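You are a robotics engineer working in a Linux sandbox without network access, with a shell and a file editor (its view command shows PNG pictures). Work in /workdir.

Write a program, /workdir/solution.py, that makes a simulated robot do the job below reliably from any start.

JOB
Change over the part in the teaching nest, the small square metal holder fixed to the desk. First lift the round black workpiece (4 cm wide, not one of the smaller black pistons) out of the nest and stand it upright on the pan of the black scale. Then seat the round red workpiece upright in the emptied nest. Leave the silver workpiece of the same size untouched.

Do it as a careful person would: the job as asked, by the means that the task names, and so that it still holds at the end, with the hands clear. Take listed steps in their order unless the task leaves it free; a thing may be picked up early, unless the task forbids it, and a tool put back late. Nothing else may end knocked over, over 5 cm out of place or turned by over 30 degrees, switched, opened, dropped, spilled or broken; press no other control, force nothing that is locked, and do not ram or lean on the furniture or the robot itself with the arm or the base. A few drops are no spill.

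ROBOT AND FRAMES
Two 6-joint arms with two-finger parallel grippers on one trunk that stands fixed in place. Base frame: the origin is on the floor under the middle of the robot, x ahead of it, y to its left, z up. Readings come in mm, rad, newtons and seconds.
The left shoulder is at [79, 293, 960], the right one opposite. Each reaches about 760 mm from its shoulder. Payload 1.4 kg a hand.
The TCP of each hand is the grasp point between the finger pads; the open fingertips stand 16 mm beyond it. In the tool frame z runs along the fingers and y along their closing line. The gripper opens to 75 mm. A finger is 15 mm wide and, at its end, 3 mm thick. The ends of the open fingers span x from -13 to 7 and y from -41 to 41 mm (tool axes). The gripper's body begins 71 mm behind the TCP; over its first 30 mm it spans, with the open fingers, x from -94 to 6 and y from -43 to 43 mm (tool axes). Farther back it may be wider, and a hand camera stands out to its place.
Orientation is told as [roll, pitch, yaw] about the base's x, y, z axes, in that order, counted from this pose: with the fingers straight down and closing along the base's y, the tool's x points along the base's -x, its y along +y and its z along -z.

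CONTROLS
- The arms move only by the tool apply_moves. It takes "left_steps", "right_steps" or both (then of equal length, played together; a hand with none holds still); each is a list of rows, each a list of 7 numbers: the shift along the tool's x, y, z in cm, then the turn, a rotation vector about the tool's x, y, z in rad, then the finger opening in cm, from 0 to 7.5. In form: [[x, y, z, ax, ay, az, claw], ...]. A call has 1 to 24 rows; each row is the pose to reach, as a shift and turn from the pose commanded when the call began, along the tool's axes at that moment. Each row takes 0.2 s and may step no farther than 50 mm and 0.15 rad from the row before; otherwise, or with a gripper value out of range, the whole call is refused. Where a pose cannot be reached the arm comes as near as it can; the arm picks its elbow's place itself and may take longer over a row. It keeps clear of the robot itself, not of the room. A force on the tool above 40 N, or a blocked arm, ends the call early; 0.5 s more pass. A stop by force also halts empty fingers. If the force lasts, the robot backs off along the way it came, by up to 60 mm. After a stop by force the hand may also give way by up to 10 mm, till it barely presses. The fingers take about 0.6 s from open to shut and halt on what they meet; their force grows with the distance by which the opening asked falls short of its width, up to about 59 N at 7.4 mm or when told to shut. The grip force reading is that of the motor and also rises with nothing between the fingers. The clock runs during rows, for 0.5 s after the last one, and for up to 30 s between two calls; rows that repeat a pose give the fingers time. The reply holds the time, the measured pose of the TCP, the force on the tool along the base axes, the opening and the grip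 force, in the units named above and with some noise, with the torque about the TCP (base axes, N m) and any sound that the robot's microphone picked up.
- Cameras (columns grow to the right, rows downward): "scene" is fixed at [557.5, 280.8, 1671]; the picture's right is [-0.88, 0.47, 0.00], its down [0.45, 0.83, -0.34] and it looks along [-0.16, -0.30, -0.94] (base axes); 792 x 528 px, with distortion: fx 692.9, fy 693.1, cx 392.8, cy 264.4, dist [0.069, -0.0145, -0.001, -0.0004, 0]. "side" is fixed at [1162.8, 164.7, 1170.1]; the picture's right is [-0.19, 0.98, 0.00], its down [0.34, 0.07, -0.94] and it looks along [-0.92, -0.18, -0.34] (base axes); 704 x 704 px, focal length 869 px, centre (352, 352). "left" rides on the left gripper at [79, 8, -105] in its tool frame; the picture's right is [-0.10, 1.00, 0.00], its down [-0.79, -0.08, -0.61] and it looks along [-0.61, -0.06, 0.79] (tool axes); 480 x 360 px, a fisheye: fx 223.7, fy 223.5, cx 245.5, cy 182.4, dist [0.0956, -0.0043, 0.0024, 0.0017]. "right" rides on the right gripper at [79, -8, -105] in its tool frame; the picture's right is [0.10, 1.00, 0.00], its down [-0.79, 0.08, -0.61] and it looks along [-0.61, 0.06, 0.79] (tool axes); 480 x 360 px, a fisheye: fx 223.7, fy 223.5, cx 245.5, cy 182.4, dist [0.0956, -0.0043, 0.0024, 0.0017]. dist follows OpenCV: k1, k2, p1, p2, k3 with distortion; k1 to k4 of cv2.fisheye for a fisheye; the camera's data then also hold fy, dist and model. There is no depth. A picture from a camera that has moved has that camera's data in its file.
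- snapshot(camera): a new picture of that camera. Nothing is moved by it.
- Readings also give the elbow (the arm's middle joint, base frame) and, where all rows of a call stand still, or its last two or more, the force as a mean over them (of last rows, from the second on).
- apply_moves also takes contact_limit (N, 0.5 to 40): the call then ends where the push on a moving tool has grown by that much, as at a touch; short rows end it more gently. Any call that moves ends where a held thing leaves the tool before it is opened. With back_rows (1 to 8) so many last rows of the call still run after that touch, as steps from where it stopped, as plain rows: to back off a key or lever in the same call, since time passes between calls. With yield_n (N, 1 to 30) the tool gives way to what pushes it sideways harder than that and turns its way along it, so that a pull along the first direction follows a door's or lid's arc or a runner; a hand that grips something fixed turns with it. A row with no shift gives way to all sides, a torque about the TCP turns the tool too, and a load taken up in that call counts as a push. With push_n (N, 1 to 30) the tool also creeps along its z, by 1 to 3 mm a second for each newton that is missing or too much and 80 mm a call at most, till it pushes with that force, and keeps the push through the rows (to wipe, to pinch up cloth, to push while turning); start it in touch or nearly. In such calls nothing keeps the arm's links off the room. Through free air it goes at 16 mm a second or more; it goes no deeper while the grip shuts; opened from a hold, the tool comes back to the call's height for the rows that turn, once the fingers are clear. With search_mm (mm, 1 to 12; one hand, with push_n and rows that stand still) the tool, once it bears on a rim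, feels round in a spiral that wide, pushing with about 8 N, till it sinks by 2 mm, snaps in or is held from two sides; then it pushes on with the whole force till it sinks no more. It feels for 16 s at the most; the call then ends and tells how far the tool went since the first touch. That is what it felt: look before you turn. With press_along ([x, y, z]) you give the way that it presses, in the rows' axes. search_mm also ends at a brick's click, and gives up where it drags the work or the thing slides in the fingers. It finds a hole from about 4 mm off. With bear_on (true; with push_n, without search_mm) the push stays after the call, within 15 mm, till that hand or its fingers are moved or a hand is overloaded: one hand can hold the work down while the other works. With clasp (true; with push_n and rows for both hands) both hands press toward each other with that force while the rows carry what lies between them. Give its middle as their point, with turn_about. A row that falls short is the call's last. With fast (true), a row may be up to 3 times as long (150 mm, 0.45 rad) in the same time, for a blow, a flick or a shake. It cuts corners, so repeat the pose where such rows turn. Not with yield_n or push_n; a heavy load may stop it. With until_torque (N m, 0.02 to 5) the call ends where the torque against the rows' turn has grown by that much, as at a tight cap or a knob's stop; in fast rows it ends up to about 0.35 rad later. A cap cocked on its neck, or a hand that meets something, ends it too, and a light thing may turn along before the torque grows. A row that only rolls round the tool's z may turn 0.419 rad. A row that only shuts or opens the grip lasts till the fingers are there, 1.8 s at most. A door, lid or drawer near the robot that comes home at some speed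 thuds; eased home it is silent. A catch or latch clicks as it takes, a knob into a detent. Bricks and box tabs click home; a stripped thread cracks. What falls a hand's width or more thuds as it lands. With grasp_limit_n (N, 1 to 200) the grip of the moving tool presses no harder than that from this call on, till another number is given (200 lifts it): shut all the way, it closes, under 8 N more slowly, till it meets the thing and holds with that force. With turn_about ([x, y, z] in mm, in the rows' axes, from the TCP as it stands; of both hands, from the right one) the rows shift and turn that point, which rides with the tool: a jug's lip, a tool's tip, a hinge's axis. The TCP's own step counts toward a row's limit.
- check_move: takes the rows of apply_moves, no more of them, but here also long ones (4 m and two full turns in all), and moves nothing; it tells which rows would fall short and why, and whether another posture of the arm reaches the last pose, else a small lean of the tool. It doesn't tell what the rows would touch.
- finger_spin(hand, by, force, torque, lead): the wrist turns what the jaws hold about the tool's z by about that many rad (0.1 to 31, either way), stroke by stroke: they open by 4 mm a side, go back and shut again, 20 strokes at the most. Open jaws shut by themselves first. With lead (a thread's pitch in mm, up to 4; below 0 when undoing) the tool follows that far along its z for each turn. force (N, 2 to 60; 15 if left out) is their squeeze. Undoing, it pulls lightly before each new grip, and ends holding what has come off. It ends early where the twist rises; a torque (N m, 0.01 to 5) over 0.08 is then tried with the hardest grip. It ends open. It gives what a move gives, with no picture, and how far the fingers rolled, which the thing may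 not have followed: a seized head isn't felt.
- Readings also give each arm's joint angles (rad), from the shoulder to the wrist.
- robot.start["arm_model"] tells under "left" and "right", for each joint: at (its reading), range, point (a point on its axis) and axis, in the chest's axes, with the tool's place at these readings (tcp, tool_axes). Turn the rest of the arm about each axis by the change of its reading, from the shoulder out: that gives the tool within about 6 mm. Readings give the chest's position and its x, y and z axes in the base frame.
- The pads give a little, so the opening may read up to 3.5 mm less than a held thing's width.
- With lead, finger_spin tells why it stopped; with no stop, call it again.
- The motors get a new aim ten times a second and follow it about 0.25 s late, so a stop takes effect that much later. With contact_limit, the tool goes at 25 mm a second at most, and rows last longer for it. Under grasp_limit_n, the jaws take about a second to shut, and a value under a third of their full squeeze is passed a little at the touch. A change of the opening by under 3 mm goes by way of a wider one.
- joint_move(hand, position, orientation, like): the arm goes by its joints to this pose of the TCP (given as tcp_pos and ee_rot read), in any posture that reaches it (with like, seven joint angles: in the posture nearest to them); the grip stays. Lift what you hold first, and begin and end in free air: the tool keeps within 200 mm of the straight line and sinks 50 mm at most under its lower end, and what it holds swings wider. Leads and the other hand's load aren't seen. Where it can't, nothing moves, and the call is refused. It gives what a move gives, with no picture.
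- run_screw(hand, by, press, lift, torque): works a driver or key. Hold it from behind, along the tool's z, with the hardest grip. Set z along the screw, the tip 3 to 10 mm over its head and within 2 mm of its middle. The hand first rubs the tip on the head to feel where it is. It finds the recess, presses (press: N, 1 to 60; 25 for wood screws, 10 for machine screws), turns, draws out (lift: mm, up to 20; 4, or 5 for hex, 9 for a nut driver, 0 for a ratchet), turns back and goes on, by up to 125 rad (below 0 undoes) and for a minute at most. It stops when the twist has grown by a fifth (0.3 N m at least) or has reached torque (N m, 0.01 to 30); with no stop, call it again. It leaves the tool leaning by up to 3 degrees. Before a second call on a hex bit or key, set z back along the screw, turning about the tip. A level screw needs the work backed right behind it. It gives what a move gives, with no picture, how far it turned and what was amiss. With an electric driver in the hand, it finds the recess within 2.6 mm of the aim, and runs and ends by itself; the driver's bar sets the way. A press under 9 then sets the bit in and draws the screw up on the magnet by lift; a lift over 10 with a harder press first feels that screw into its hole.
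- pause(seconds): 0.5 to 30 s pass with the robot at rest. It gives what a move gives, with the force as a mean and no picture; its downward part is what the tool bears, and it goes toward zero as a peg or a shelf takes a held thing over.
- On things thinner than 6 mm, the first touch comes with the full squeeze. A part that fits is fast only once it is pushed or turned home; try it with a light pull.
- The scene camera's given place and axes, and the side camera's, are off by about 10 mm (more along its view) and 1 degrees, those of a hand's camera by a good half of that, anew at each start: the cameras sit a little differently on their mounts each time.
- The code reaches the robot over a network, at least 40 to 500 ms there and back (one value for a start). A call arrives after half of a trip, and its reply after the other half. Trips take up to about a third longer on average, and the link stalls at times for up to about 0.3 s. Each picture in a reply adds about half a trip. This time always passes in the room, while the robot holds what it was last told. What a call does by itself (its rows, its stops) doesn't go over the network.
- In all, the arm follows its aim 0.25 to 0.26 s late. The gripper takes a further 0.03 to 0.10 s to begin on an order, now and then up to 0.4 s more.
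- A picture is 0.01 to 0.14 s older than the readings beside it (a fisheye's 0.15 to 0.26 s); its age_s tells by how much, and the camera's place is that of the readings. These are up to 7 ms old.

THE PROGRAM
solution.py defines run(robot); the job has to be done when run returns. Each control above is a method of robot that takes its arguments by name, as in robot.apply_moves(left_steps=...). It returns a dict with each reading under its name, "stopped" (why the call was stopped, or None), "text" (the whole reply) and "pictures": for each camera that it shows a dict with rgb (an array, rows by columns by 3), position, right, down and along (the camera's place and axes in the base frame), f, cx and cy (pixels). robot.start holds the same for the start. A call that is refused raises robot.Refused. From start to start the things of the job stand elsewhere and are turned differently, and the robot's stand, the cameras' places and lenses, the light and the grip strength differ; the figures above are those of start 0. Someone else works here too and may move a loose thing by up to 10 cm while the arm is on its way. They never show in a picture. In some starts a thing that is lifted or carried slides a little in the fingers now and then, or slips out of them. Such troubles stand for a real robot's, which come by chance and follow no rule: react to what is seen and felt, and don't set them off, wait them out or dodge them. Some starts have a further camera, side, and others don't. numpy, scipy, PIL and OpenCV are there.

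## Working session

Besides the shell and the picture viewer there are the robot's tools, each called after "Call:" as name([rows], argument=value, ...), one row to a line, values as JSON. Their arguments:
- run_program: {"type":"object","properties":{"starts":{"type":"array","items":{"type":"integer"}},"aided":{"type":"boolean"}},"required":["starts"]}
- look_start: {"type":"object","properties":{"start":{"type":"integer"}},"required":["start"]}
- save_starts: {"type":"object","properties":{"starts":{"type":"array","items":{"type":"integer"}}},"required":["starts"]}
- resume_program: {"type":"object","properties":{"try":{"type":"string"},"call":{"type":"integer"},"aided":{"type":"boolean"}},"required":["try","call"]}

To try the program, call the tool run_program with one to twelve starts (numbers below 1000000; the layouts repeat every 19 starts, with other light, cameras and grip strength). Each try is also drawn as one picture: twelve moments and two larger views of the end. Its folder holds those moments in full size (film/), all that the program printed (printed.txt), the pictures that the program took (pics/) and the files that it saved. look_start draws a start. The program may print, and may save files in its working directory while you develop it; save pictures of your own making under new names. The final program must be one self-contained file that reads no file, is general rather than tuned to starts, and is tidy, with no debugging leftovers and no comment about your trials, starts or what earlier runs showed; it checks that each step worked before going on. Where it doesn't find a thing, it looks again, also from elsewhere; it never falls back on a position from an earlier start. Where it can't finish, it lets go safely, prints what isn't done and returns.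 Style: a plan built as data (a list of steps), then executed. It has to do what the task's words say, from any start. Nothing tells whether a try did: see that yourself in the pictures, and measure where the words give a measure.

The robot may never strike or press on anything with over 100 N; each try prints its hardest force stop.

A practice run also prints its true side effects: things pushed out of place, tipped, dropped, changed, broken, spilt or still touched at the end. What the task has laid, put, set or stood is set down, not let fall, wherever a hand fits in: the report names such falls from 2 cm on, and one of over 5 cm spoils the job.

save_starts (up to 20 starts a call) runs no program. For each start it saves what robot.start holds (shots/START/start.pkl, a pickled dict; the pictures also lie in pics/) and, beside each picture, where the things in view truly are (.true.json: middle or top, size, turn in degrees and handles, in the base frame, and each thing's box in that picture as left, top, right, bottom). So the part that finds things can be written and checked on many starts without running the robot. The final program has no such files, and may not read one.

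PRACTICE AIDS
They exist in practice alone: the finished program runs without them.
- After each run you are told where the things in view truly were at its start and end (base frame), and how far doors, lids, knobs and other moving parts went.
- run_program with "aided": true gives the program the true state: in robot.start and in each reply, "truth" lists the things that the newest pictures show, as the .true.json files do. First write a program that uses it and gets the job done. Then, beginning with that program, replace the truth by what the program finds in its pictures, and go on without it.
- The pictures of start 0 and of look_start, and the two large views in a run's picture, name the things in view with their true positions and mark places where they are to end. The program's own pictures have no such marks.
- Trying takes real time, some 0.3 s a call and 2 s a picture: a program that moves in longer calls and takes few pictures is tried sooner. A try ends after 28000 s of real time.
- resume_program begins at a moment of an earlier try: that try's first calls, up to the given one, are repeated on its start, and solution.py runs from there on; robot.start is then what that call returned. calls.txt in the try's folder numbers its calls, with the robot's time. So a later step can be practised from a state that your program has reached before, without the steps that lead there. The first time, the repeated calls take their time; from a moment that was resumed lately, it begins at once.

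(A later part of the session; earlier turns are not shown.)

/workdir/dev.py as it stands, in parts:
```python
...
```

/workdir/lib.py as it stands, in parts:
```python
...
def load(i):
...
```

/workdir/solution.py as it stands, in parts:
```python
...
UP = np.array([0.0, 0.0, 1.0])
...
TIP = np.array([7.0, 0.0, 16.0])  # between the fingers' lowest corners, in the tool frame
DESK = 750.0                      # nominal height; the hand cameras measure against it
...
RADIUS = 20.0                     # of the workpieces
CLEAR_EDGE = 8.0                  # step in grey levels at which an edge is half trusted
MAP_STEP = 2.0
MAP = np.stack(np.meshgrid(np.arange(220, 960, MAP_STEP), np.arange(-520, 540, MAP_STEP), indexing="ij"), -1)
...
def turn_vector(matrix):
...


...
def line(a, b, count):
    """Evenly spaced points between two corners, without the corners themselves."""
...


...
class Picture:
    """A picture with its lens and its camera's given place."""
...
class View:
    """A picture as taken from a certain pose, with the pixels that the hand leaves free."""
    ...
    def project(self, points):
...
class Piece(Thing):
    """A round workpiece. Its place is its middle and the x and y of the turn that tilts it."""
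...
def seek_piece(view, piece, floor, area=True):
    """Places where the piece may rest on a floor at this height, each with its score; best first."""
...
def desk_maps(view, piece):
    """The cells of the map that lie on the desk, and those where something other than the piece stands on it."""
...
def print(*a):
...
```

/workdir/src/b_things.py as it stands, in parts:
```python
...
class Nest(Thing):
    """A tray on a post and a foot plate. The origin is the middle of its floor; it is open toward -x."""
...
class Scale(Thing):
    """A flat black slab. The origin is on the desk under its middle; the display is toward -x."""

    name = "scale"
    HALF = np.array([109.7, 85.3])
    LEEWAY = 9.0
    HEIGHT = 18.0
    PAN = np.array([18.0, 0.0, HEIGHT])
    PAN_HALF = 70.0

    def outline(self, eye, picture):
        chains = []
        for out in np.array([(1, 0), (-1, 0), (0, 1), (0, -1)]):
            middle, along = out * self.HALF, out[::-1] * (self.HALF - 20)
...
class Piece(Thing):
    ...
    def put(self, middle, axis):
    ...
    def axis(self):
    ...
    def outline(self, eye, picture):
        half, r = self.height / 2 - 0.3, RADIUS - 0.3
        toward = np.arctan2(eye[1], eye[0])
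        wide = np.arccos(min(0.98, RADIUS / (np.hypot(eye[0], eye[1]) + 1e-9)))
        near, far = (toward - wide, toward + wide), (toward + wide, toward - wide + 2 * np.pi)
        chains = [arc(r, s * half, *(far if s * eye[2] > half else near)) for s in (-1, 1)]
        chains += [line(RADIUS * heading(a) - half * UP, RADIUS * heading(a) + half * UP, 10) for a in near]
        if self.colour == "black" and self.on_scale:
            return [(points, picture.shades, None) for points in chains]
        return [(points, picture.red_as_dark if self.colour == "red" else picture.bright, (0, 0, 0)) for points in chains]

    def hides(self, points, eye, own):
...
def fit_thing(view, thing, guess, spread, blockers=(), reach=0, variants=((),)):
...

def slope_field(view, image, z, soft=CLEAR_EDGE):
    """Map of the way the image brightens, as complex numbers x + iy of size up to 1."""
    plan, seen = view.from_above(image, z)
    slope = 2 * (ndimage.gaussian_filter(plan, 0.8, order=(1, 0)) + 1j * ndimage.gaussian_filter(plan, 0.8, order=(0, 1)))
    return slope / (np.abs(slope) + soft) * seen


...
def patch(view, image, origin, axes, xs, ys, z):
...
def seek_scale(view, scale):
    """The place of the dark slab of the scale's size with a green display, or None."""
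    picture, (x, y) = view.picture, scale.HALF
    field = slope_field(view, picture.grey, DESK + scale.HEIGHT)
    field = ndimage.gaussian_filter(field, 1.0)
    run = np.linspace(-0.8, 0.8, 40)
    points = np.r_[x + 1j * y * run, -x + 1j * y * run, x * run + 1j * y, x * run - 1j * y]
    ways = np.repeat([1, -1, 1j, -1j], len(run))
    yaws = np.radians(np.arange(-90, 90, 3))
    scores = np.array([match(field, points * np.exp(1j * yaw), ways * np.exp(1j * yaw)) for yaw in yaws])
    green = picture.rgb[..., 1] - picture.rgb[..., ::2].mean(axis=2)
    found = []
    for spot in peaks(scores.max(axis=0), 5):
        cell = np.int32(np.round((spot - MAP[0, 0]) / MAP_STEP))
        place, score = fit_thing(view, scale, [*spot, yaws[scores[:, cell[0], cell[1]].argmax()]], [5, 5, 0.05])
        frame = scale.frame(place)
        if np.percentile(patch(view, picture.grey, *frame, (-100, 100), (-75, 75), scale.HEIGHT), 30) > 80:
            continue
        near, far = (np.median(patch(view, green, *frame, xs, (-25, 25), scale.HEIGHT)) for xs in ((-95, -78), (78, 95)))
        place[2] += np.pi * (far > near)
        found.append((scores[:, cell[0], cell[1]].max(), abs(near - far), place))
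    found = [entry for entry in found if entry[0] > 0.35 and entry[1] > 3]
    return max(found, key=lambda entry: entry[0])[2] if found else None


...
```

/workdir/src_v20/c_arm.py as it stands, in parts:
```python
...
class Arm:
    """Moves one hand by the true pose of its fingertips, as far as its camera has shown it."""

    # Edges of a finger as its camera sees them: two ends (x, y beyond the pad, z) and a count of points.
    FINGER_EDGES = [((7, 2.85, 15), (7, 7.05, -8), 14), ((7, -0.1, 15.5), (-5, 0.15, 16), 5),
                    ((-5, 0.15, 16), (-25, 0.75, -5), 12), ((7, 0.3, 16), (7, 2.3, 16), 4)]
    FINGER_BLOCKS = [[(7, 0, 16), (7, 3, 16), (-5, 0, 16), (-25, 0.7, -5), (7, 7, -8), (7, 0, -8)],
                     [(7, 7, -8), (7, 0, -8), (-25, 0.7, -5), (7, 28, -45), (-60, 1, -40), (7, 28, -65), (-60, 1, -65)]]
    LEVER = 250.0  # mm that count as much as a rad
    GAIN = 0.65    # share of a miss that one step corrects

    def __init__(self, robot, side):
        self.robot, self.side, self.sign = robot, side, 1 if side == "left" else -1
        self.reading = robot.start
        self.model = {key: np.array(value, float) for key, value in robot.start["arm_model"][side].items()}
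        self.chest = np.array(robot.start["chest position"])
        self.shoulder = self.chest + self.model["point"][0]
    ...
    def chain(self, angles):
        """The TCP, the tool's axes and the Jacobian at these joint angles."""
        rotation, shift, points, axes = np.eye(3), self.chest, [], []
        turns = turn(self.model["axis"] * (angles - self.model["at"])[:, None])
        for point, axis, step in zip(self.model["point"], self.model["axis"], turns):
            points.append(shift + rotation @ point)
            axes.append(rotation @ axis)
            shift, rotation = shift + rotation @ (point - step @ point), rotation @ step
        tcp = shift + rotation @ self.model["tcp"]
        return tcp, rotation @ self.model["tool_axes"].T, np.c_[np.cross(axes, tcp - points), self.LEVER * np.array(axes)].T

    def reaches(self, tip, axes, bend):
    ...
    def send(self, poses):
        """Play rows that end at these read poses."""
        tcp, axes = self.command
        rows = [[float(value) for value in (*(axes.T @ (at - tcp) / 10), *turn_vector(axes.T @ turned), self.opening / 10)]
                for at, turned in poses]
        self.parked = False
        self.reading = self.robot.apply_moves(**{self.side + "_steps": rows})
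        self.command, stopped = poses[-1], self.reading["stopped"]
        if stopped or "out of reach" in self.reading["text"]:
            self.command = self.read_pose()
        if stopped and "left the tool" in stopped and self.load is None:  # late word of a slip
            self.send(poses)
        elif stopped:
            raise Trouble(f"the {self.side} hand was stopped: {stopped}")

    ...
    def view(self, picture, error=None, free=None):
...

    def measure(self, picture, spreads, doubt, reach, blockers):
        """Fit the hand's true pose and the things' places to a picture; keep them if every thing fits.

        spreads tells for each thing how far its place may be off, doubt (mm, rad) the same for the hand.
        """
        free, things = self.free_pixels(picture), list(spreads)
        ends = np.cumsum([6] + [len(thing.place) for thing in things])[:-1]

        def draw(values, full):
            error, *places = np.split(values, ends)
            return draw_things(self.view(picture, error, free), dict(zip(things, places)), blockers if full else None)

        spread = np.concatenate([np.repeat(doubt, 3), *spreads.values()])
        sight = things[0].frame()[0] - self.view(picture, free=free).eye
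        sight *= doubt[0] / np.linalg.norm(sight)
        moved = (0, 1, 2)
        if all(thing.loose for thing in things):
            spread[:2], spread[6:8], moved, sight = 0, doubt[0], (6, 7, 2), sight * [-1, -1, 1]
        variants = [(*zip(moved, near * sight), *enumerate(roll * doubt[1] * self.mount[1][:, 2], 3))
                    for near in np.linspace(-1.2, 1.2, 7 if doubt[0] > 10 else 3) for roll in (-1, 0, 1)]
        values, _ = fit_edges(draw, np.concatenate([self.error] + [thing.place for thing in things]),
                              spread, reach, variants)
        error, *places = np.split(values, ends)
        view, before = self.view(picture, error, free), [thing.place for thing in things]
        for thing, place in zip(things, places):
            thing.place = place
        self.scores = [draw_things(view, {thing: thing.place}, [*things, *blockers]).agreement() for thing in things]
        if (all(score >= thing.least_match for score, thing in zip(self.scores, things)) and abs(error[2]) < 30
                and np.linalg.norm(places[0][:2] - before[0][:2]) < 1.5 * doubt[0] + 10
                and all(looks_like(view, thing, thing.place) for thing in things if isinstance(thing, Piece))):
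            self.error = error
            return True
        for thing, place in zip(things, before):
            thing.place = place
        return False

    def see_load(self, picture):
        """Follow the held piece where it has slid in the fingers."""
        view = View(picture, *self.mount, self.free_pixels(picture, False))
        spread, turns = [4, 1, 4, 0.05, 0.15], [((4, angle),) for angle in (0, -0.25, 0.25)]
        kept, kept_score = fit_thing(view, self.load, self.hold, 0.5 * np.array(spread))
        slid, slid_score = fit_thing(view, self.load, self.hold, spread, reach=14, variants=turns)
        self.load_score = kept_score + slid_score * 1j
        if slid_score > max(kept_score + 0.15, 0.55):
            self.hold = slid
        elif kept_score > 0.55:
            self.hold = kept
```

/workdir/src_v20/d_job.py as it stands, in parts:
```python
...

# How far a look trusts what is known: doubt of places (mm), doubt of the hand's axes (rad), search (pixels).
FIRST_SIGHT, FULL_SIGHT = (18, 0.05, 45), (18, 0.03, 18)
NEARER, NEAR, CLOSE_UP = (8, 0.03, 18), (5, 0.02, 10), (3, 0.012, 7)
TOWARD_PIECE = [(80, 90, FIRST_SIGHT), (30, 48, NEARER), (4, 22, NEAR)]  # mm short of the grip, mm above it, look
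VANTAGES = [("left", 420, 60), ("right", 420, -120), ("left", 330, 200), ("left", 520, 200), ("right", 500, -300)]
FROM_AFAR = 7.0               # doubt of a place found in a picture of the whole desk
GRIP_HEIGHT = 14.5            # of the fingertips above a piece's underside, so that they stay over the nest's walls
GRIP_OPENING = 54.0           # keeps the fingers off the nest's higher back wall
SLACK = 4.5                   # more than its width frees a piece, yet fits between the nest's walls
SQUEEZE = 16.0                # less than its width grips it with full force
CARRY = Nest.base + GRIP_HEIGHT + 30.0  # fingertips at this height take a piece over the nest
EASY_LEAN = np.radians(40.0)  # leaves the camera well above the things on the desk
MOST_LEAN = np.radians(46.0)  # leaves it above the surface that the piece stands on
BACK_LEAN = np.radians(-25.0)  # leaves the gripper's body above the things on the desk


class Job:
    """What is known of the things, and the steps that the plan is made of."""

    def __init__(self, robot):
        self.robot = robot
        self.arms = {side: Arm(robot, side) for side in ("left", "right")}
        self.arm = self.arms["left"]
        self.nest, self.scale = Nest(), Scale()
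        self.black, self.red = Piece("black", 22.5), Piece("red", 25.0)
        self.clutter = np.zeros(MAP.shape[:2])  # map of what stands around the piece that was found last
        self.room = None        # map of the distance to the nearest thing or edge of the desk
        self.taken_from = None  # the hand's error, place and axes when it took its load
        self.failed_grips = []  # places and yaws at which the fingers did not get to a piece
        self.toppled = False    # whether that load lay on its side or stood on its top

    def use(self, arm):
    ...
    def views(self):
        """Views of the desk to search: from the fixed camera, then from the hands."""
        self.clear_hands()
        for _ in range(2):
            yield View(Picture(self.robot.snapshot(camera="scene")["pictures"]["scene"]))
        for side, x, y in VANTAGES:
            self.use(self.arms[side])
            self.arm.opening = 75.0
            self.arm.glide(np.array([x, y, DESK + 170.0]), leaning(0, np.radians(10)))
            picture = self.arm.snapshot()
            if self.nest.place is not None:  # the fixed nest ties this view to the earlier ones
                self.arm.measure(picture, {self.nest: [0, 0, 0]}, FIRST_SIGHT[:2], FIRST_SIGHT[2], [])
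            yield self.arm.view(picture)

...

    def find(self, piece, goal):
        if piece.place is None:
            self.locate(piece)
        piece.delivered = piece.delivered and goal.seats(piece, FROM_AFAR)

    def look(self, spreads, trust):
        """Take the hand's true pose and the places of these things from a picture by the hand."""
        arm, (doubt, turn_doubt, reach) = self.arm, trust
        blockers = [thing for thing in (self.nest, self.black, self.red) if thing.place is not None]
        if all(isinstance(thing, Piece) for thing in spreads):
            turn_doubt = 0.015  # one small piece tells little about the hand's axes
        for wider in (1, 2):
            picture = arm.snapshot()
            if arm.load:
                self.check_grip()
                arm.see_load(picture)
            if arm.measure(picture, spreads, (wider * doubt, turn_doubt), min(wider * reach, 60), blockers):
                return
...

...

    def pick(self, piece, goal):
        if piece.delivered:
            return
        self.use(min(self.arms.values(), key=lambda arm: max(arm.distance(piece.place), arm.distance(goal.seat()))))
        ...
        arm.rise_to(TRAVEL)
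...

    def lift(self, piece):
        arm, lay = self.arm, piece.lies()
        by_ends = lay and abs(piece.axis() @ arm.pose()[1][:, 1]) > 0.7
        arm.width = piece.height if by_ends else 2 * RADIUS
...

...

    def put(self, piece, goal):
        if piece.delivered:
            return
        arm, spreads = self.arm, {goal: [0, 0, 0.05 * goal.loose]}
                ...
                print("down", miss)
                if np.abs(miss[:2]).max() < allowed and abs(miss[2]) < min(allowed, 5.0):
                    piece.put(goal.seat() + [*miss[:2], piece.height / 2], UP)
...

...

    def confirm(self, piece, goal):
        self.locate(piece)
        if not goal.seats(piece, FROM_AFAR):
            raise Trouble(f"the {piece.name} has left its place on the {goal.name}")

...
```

View /workdir/runs/022_start203/film.png

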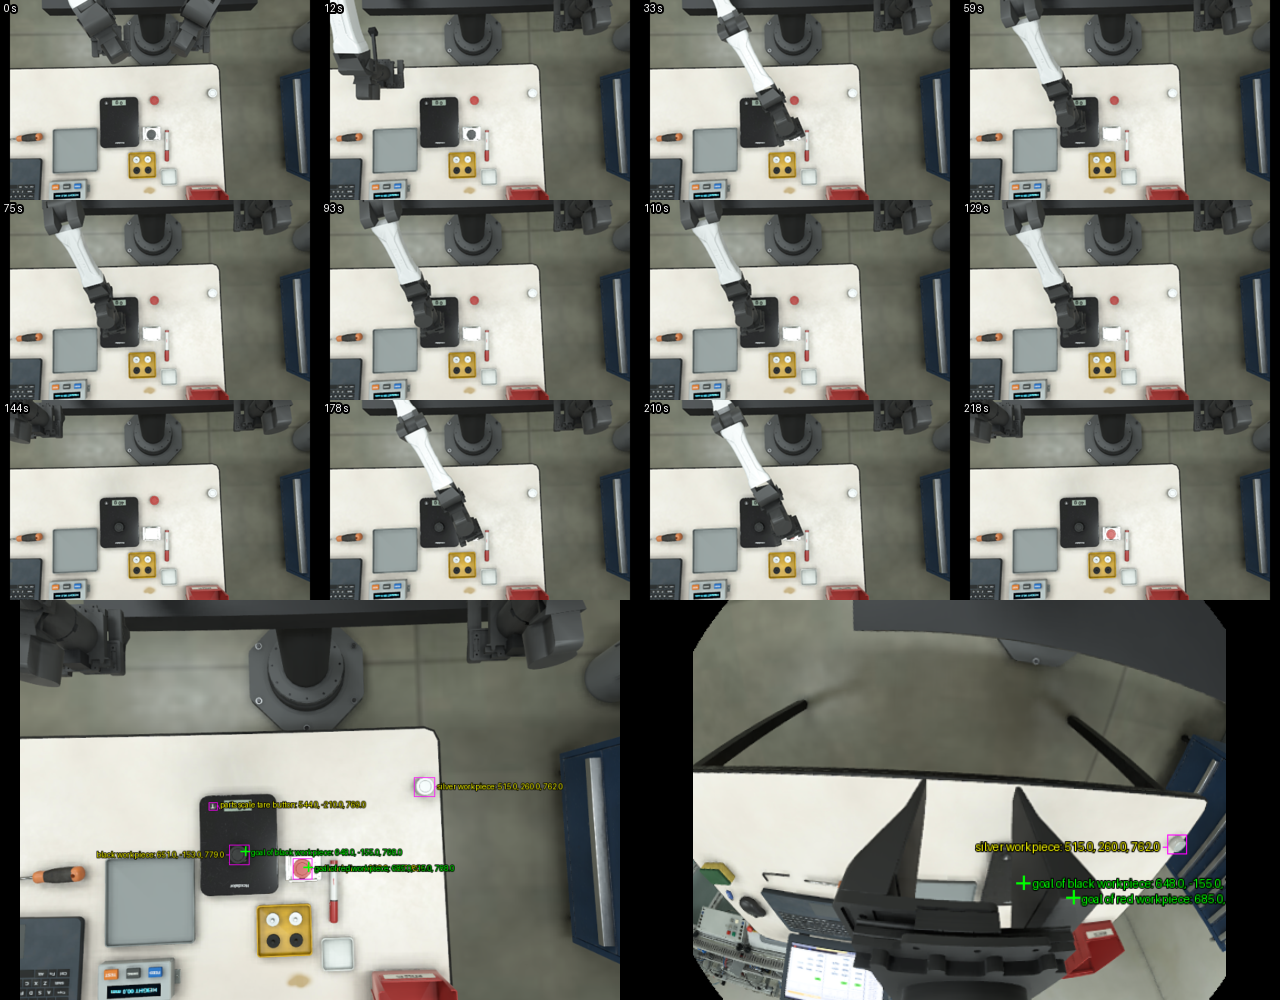

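```bash
cd /workdir && grep -E "measure" runs/022_start203/log.txt | cut -c1-190 | sed -n 3,10p; I=$(grep -E "measure.*'scale'" runs/022_start203/log.txt | cut -d' ' -f1 | sed -n '1p;2p;4p' | tr '\n' ' '); R=220 python v.py 022_start203 $I
```

```text
21 measure right ['black', 'nest'] True [78. 62.] err [  1.1 -25.5  -7.1] [-2.7  3.2 -1.8] tip [683.7 -28.9 830.2] [23.7 49. ] [array([687.4, -29.1]), array([687.4, -29.4])]
27 measure right ['black', 'nest'] True [55. 55.] err [ -1.1 -23.9  -7.1] [-2.5  2.8 -1.8] tip [686.2 -27.3 801.9] [23.3 48.5] [array([687.4, -29.1]), array([687.3, -28.8])]
35 measure right ['scale'] True [94.] err [ -1.1 -23.9  -7.7] [-3.2  2.6 -0.2] tip [ 590.2 -182.3  835.8] [11.7 44.9] [array([ 626.2, -169. ])]
39 measure right ['scale'] True [95.] err [ -1.1 -23.9  -5.7] [-2.2  2.9 -1.3] tip [ 640.5 -169.5  821.5] [12.4 45.9] [array([ 631.1, -171.8])]
43 measure right ['scale'] True [91.] err [ -1.1 -23.9  -6.1] [-2.3  2.8 -1.2] tip [ 645.6 -170.7  804.8] [12.4 45.5] [array([ 631.9, -173.3])]
49 measure right ['scale'] True [87.] err [ -1.1 -23.9  -5.9] [-2.2  2.7 -1.3] tip [ 650.4 -172.7  790.2] [12.1 45.9] [array([ 632.7, -173. ])]
63 measure right ['scale'] True [81.] err [ -1.1 -23.9  -7.8] [-1.8  2.7 -1.6] tip [ 653.5 -171.5  777.8] [12.2 46.4] [array([ 626.7, -180.9])]
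70 measure right ['scale'] True [93.] err [ -1.1 -23.9  -6.6] [-2.2  2.8 -1.3] tip [ 643.4 -181.1  803.5] [11.5 45.4] [array([ 632. , -172.7])]
```

View /workdir/pics/a.png

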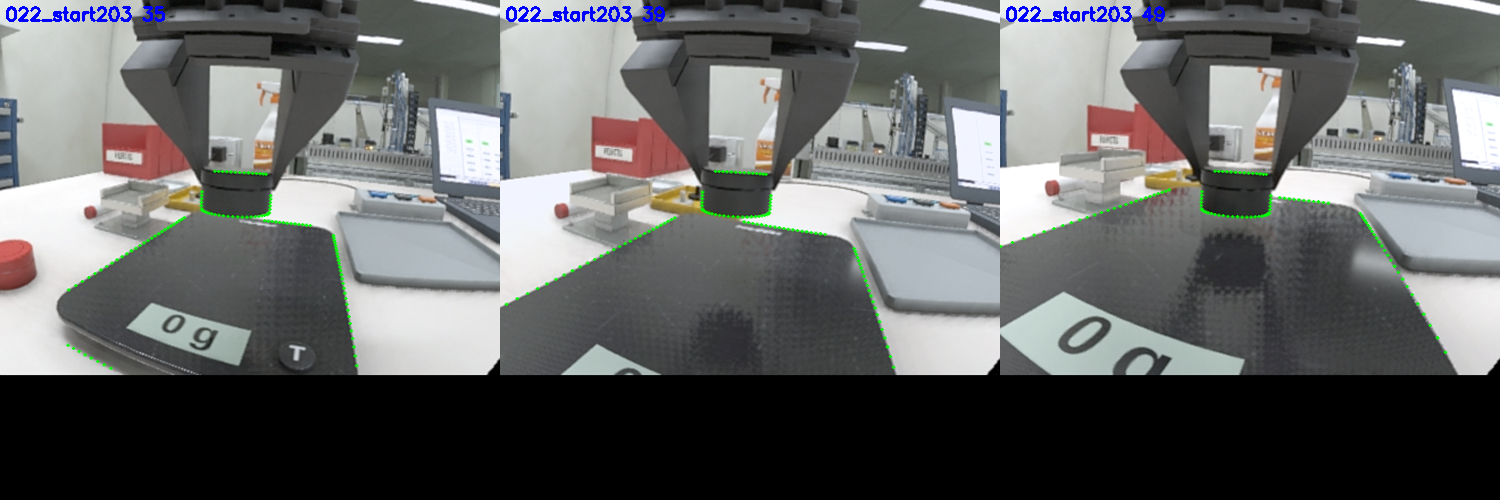

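```bash
cd /workdir && cp -r src src_v22 && python - <<'E'
import re
def edit(p,pairs):
    s=open(p).read()
    for a,b in pairs:
        assert s.count(a)==1,(p,a,s.count(a))
        s=s.replace(a,b)
    open(p,'w').write(s)
s=open('src/d_job.py').read()
a=s.index('# How far a look trusts');b=s.index('\n\nclass Job')
s=s[:a]+'''# How far a look trusts what is known: doubt of places (mm), doubt of the hand's axes (rad), search (pixels).
FIRST_SIGHT, FULL_SIGHT = (18, 0.05, 45), (18, 0.03, 18)
NEARER, NEAR, CLOSE_UP = (8, 0.03, 18), (5, 0.02, 10), (3, 0.012, 7)
# Stops on the way to a piece: mm short of the grip, mm above it, and the look taken there.
TOWARD_PIECE = [(80, 90, FIRST_SIGHT), (30, 48, NEARER), (4, 22, NEAR)]
# Where the hands look from when the fixed camera doesn't show a thing.
VANTAGES = [("left", 420, 60), ("right", 420, -120), ("left", 330, 200), ("left", 520, 200), ("right", 500, -300)]

FROM_AFAR = 7.0                         # doubt of a place found in a picture of the whole desk
GRIP_HEIGHT = 14.5                      # of the fingertips above a piece's underside: over the nest's walls
GRIP_OPENING = 54.0                     # keeps the fingers off the nest's back wall
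SLACK = 4.5                             # more than its width frees a piece, yet fits between the nest's walls
SQUEEZE = 16.0                          # less than its width grips it with full force
CARRY = Nest.base + GRIP_HEIGHT + 30.0  # fingertips at this height take a piece over the nest
EASY_LEAN = np.radians(40.0)            # leaves the camera well above the things on the desk
MOST_LEAN = np.radians(46.0)            # leaves it above the surface that the piece stands on
BACK_LEAN = np.radians(-25.0)           # leaves the gripper's body above the things on the desk
'''+s[b:]
s=re.sub(r'\n *print\((piece\.name, |"down"|"left").*','',s)
open('src/d_job.py','w').write(s)
edit('src/d_job.py',[
("abs(miss[2]) < min(allowed, 5.0)","-allowed < miss[2] < min(allowed, 5.0)"),
("""        self.clutter = np.zeros(MAP.shape[:2])  # map of what stands around the piece that was found last
        self.room = None        # map of the distance to the nearest thing or edge of the desk
        self.taken_from = None  # the hand's error, place and axes when it took its load
        self.failed_grips = []  # places and yaws at which the fingers did not get to a piece
        self.toppled = False    # whether that load lay on its side or stood on its top
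""","""        self.clutter = np.zeros(MAP.shape[:2])  # map of what stands around the piece that was found last
        self.room = np.zeros(MAP.shape[:2])     # map of the distance to the nearest thing or edge of the desk
        self.failed_grips = []                  # places and yaws at which the fingers did not get to a piece
        self.taken_from = None                  # the hand's error, place and axes when it took its load
        self.toppled = False                    # whether that load lay on its side or stood on its top
"""),
("self.arm.measure(picture, {self.nest: [0, 0, 0]}, FIRST_SIGHT[:2], FIRST_SIGHT[2], [])","self.arm.measure(picture, {self.nest: [0, 0, 0]}, *FIRST_SIGHT)"),
("arm.measure(picture, spreads, (wider * doubt, turn_doubt), min(wider * reach, 60), blockers)","arm.measure(picture, spreads, wider * doubt, turn_doubt, min(wider * reach, 60), blockers)"),
("    def pick(self, piece, goal):\n",'    def pick(self, piece, goal):\n        """Go to the piece look by look with the hand that suits both it and its goal, and lift it."""\n'),
("    def lift(self, piece):\n",'    def lift(self, piece):\n        """Shut the fingers on the piece, raise it, and see how it sits in them."""\n'),
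("    def put(self, piece, goal):\n",'    def put(self, piece, goal):\n        """Lower the held piece look by look, and let go only once it is borne in the right place."""\n'),
("    def confirm(self, piece, goal):\n",'    def confirm(self, piece, goal):\n        """See with the hands drawn back that the piece is still in its place."""\n'),
("    def find(self, piece, goal):\n",'    def find(self, piece, goal):\n        """Search for the piece unless its place is known, and note whether it still has to be moved."""\n'),
])
edit('src/b_things.py',[
("LEEWAY = 9.0","LEEWAY = 10.0"),
("""        return [(points, picture.red_as_dark if self.colour == "red" else picture.bright, (0, 0, 0)) for points in chains]
""","""        image = picture.red_as_dark if self.colour == "red" else picture.bright
        return [(points, image, (0, 0, 0)) for points in chains]
"""),
("def slope_field(view, image, z, soft=CLEAR_EDGE):","def slope_field(view, image, z):"),
("""    slope = 2 * (ndimage.gaussian_filter(plan, 0.8, order=(1, 0)) + 1j * ndimage.gaussian_filter(plan, 0.8, order=(0, 1)))
    return slope / (np.abs(slope) + soft) * seen""","""    x, y = (2 * ndimage.gaussian_filter(plan, 0.8, order=order) for order in ((1, 0), (0, 1)))
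    return (x + 1j * y) / (np.hypot(x, y) + CLEAR_EDGE) * seen"""),
("""        cell = np.int32(np.round((spot - MAP[0, 0]) / MAP_STEP))
        place, score = fit_thing(view, scale, [*spot, yaws[scores[:, cell[0], cell[1]].argmax()]], [5, 5, 0.05])
""","""        row, column = np.int32(np.round((spot - MAP[0, 0]) / MAP_STEP))
        by_yaw = scores[:, row, column]
        place, _ = fit_thing(view, scale, [*spot, yaws[by_yaw.argmax()]], [5, 5, 0.05])
"""),
("""        near, far = (np.median(patch(view, green, *frame, xs, (-25, 25), scale.HEIGHT)) for xs in ((-95, -78), (78, 95)))
""","""        near, far = (np.median(patch(view, green, *frame, xs, (-25, 25), scale.HEIGHT))
                     for xs in ((-95, -78), (78, 95)))
"""),
("found.append((scores[:, cell[0], cell[1]].max(), ","found.append((by_yaw.max(), "),
])
edit('src/c_arm.py',[
("        self.load_score = kept_score + slid_score * 1j\n",""),
("        self.scores = [draw","        scores = [draw"),("zip(self.scores, things)","zip(scores, things)"),
("def measure(self, picture, spreads, doubt, reach, blockers):","def measure(self, picture, spreads, doubt, turn_doubt, reach, blockers=()):"),
("spreads tells for each thing how far its place may be off, doubt (mm, rad) the same for the hand.","spreads tells for each thing how far its place may be off, doubt and turn_doubt the same for the hand."),
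("np.repeat(doubt, 3)","np.repeat([doubt, turn_doubt], 3)"),("sight *= doubt[0] /","sight *= doubt /"),("= 0, doubt[0], (6","= 0, doubt, (6"),
("roll * doubt[1] *","roll * turn_doubt *"),("if doubt[0] > 10","if doubt > 10"),("1.5 * doubt[0] + 10","1.5 * doubt + 10"),
("""        return tcp, rotation @ self.model["tool_axes"].T, np.c_[np.cross(axes, tcp - points), self.LEVER * np.array(axes)].T
""","""        jacobian = np.c_[np.cross(axes, tcp - points), self.LEVER * np.array(axes)].T
        return tcp, rotation @ self.model["tool_axes"].T, jacobian
"""),
("""        rows = [[float(value) for value in (*(axes.T @ (at - tcp) / 10), *turn_vector(axes.T @ turned), self.opening / 10)]
""","""        rows = [np.r_[axes.T @ (at - tcp) / 10, turn_vector(axes.T @ turned), self.opening / 10].tolist()
"""),
("""    FINGER_BLOCKS = [[(7, 0, 16), (7, 3, 16), (-5, 0, 16), (-25, 0.7, -5), (7, 7, -8), (7, 0, -8)],
                     [(7, 7, -8), (7, 0, -8), (-25, 0.7, -5), (7, 28, -45), (-60, 1, -40), (7, 28, -65), (-60, 1, -65)]]
""","""    # Corners of the two convex blocks that a finger is made of.
    FINGER_BLOCKS = [[(7, 0, 16), (7, 3, 16), (-5, 0, 16), (-25, 0.7, -5), (7, 7, -8), (7, 0, -8)],
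                     [(7, 7, -8), (7, 0, -8), (-25, 0.7, -5), (7, 28, -45), (-60, 1, -40), (7, 28, -65), (-60, 1, -65)]]
"""),
])
E
./build.sh clean; awk 'length>120{print FILENAME": "FNR": "length}' solution.py; grep -n "print(" solution.py; python -m pyflakes solution.py 2>&1 | head; grep -n -i -E "open\(|pickle|truth|trial|start [0-9]" solution.py; sed -n '/^def make_plan/,$p' solution.py
```

```text
1209 solution.py
solution.py: 541: 121
solution.py: 602: 121
solution.py: 776: 122
solution.py: 1003: 122
1189:        print(f"Trouble in '{title}': {trouble}")
1209:    print("Not done: " + "; ".join(step[0] for step in plan[index:]) if plan[index:] else "Done.")
python3.13: No module named pyflakes
def make_plan(job):
    """The steps: title, action, its arguments, how often it may fail, and the step to go on with then."""
    out, into = (job.black, job.scale), (job.red, job.nest)
    return [("find the nest and the scale", job.survey, (), 1, 0),
            ("find the black workpiece", job.find, out, 1, 1),
            ("lift the black workpiece out of the nest", job.pick, out, 10, 1),
            ("turn the black workpiece over if it has toppled", job.turn_over, out, 8, 1),
            ("stand the black workpiece on the scale", job.put, out, 8, 1),
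            ("check the black workpiece on the scale", job.check, out, 3, 1),
            ("find the red workpiece", job.find, into, 1, 6),
            ("pick up the red workpiece", job.pick, into, 10, 6),
            ("turn the red workpiece over if it has toppled", job.turn_over, into, 8, 6),
            ("seat the red workpiece in the nest", job.put, into, 8, 6),
            ("check the red workpiece in the nest", job.check, into, 3, 6),
            ("see that the black workpiece is still on the scale", job.confirm, out, 2, 1),
            ("see that the red workpiece is still in the nest", job.confirm, into, 2, 6)]


def attempt(title, action, arguments=()):
    try:
        action(*arguments)
        return True
    except Exception as trouble:  # whatever went wrong, the hand still has to be emptied safely
        print(f"Trouble in '{title}': {trouble}")
        return False


def run(robot):
    job = Job(robot)
    plan, index = make_plan(job), 0
    failures = [0] * len(plan)
    while index < len(plan):
        title, action, arguments, patience, go_on = plan[index]
        if attempt(title, action, arguments):
            index += 1
            continue
        failures[index] += 1
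        if not any(attempt("get clear", job.recover) for _ in range(3)) or failures[index] > patience:
            break
        for piece in arguments[:1]:
            piece.place = None
        index = go_on
    attempt("draw the hands back", job.clear_hands)
    print("Not done: " + "; ".join(step[0] for step in plan[index:]) if plan[index:] else "Done.")
```

```bash
cd /workdir && sed -n '541p;602p;776p;1003p' solution.py; cat > t_silver.py <<'E'
from dev import *
import glob
out=[]
for d in sorted(glob.glob('runs/01[2346]_*')+glob.glob('runs/022_*')):
    L=pickle.load(open(d+'/log.pkl','rb'));S=[e for e in L if e['kind']=='snapshot' and 'scene' in e['pictures']]
    T=load(int(d.split('start')[1])%19)[1];v=View(Picture(S[0]['pictures']['scene']));r=Piece('red',25.)
    r.place=seek_piece(v,r,DESK)[0][0];off=r.place[:2]-T['red workpiece']['centre'][:2]
    if np.abs(off).max()>32: continue
    desk,taken=desk_maps(v,r);m=np.linalg.norm(MAP-off-T['silver workpiece']['centre'][:2],axis=-1)<18
    out.append((round(float(taken[m].mean()),2),d[5:]))
print(len(out),sorted(out)[:10])
E
python t_silver.py
```

```text
    bare = ndimage.binary_opening(bright & (np.abs(slope_field(view, view.picture.grey, DESK + 15)) < 0.5), iterations=4)
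        return point + RADIUS * np.linalg.norm(down[:2]) * UP - self.load.height / 2 * down - axes @ (middle - TIP), axes
                        chains.append((view.project(line(begin, end, count)), picture.bright, view.project(inside), True))
            yaws = straight + (np.arctan2(*piece.axis()[1::-1]) - straight + np.array([0, np.pi / 2])) % np.pi - np.pi / 2
43 [(0.62, '016_start108'), (0.64, '014_start11'), (0.7, '016_start114'), (0.75, '014_start14'), (0.75, '022_start201'), (0.76, '013_start0'), (0.77, '022_start200'), (0.78, '013_start10'), (0.78, '014_start6'), (0.78, '022_start208')]
```

```bash
cd /workdir && python - <<'E'
def edit(p,pairs):
    s=open(p).read()
    for a,b in pairs:
        assert s.count(a)==1,(p,a,s.count(a))
        s=s.replace(a,b)
    open(p,'w').write(s)
edit('src/b_things.py',[("""    bare = ndimage.binary_opening(bright & (np.abs(slope_field(view, view.picture.grey, DESK + 15)) < 0.5), iterations=4)
""","""    even = np.abs(slope_field(view, view.picture.grey, DESK + 15)) < 0.5
    bare = ndimage.binary_opening(bright & even, iterations=4)
""")])
edit('src/c_arm.py',[("""        return point + RADIUS * np.linalg.norm(down[:2]) * UP - self.load.height / 2 * down - axes @ (middle - TIP), axes
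""","""        underside = point + RADIUS * np.linalg.norm(down[:2]) * UP
        return underside - self.load.height / 2 * down - axes @ (middle - TIP), axes
"""),("""                        chains.append((view.project(line(begin, end, count)), picture.bright, view.project(inside), True))
""","""                        pixels = view.project(line(begin, end, count))
                        chains.append((pixels, picture.bright, view.project(inside), True))
""")])
edit('src/d_job.py',[("""            yaws = straight + (np.arctan2(*piece.axis()[1::-1]) - straight + np.array([0, np.pi / 2])) % np.pi - np.pi / 2
""","""            ways = np.arctan2(*piece.axis()[1::-1]) + np.array([0, np.pi / 2])
            yaws = straight + (ways - straight) % np.pi - np.pi / 2
""")])
E
./build.sh clean; python - <<'E'
import ast,re,builtins
s=open('/workdir/solution.py').read();t=ast.parse(s)
defs={n.name for n in ast.walk(t) if isinstance(n,(ast.FunctionDef,ast.ClassDef))}|{n.id for n in ast.walk(t) if isinstance(n,ast.Name) and isinstance(n.ctx,ast.Store)}|{n.attr for n in ast.walk(t) if isinstance(n,ast.Attribute) and isinstance(n.ctx,ast.Store)}
used={n.id for n in ast.walk(t) if isinstance(n,ast.Name) and isinstance(n.ctx,ast.Load)}|{n.attr for n in ast.walk(t) if isinstance(n,ast.Attribute) and isinstance(n.ctx,ast.Load)}
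print('unused',defs-used)
args={a.arg for a in ast.walk(t) if isinstance(a,ast.arg)}
print('undefined',{n.id for n in ast.walk(t) if isinstance(n,ast.Name)}-defs-args-set(dir(builtins)))
for f in ast.walk(t):
    if isinstance(f,ast.FunctionDef):
        u={n.id for n in ast.walk(f) if isinstance(n,ast.Name) and isinstance(n.ctx,ast.Load)}
        x=({a.arg for a in f.args.args}|{n.id for n in ast.walk(f) if isinstance(n,ast.Name) and isinstance(n.ctx,ast.Store)})-u-{'self','_'}
        if x: print(f.name,x)
E
awk 'length>120' solution.py | wc -l; md5sum solution.py; cp solution.py final_a.py
```

```text
1213 solution.py
unused {'_', '__init__'}
undefined {'trouble', 'cv2', 'ndimage', 'np', 'Rotation'}
hides {'own'}
turn_over {'goal'}
draw {'full'}
0
82bb8018aa3bade17d854b7aed14bfcf  solution.py
```

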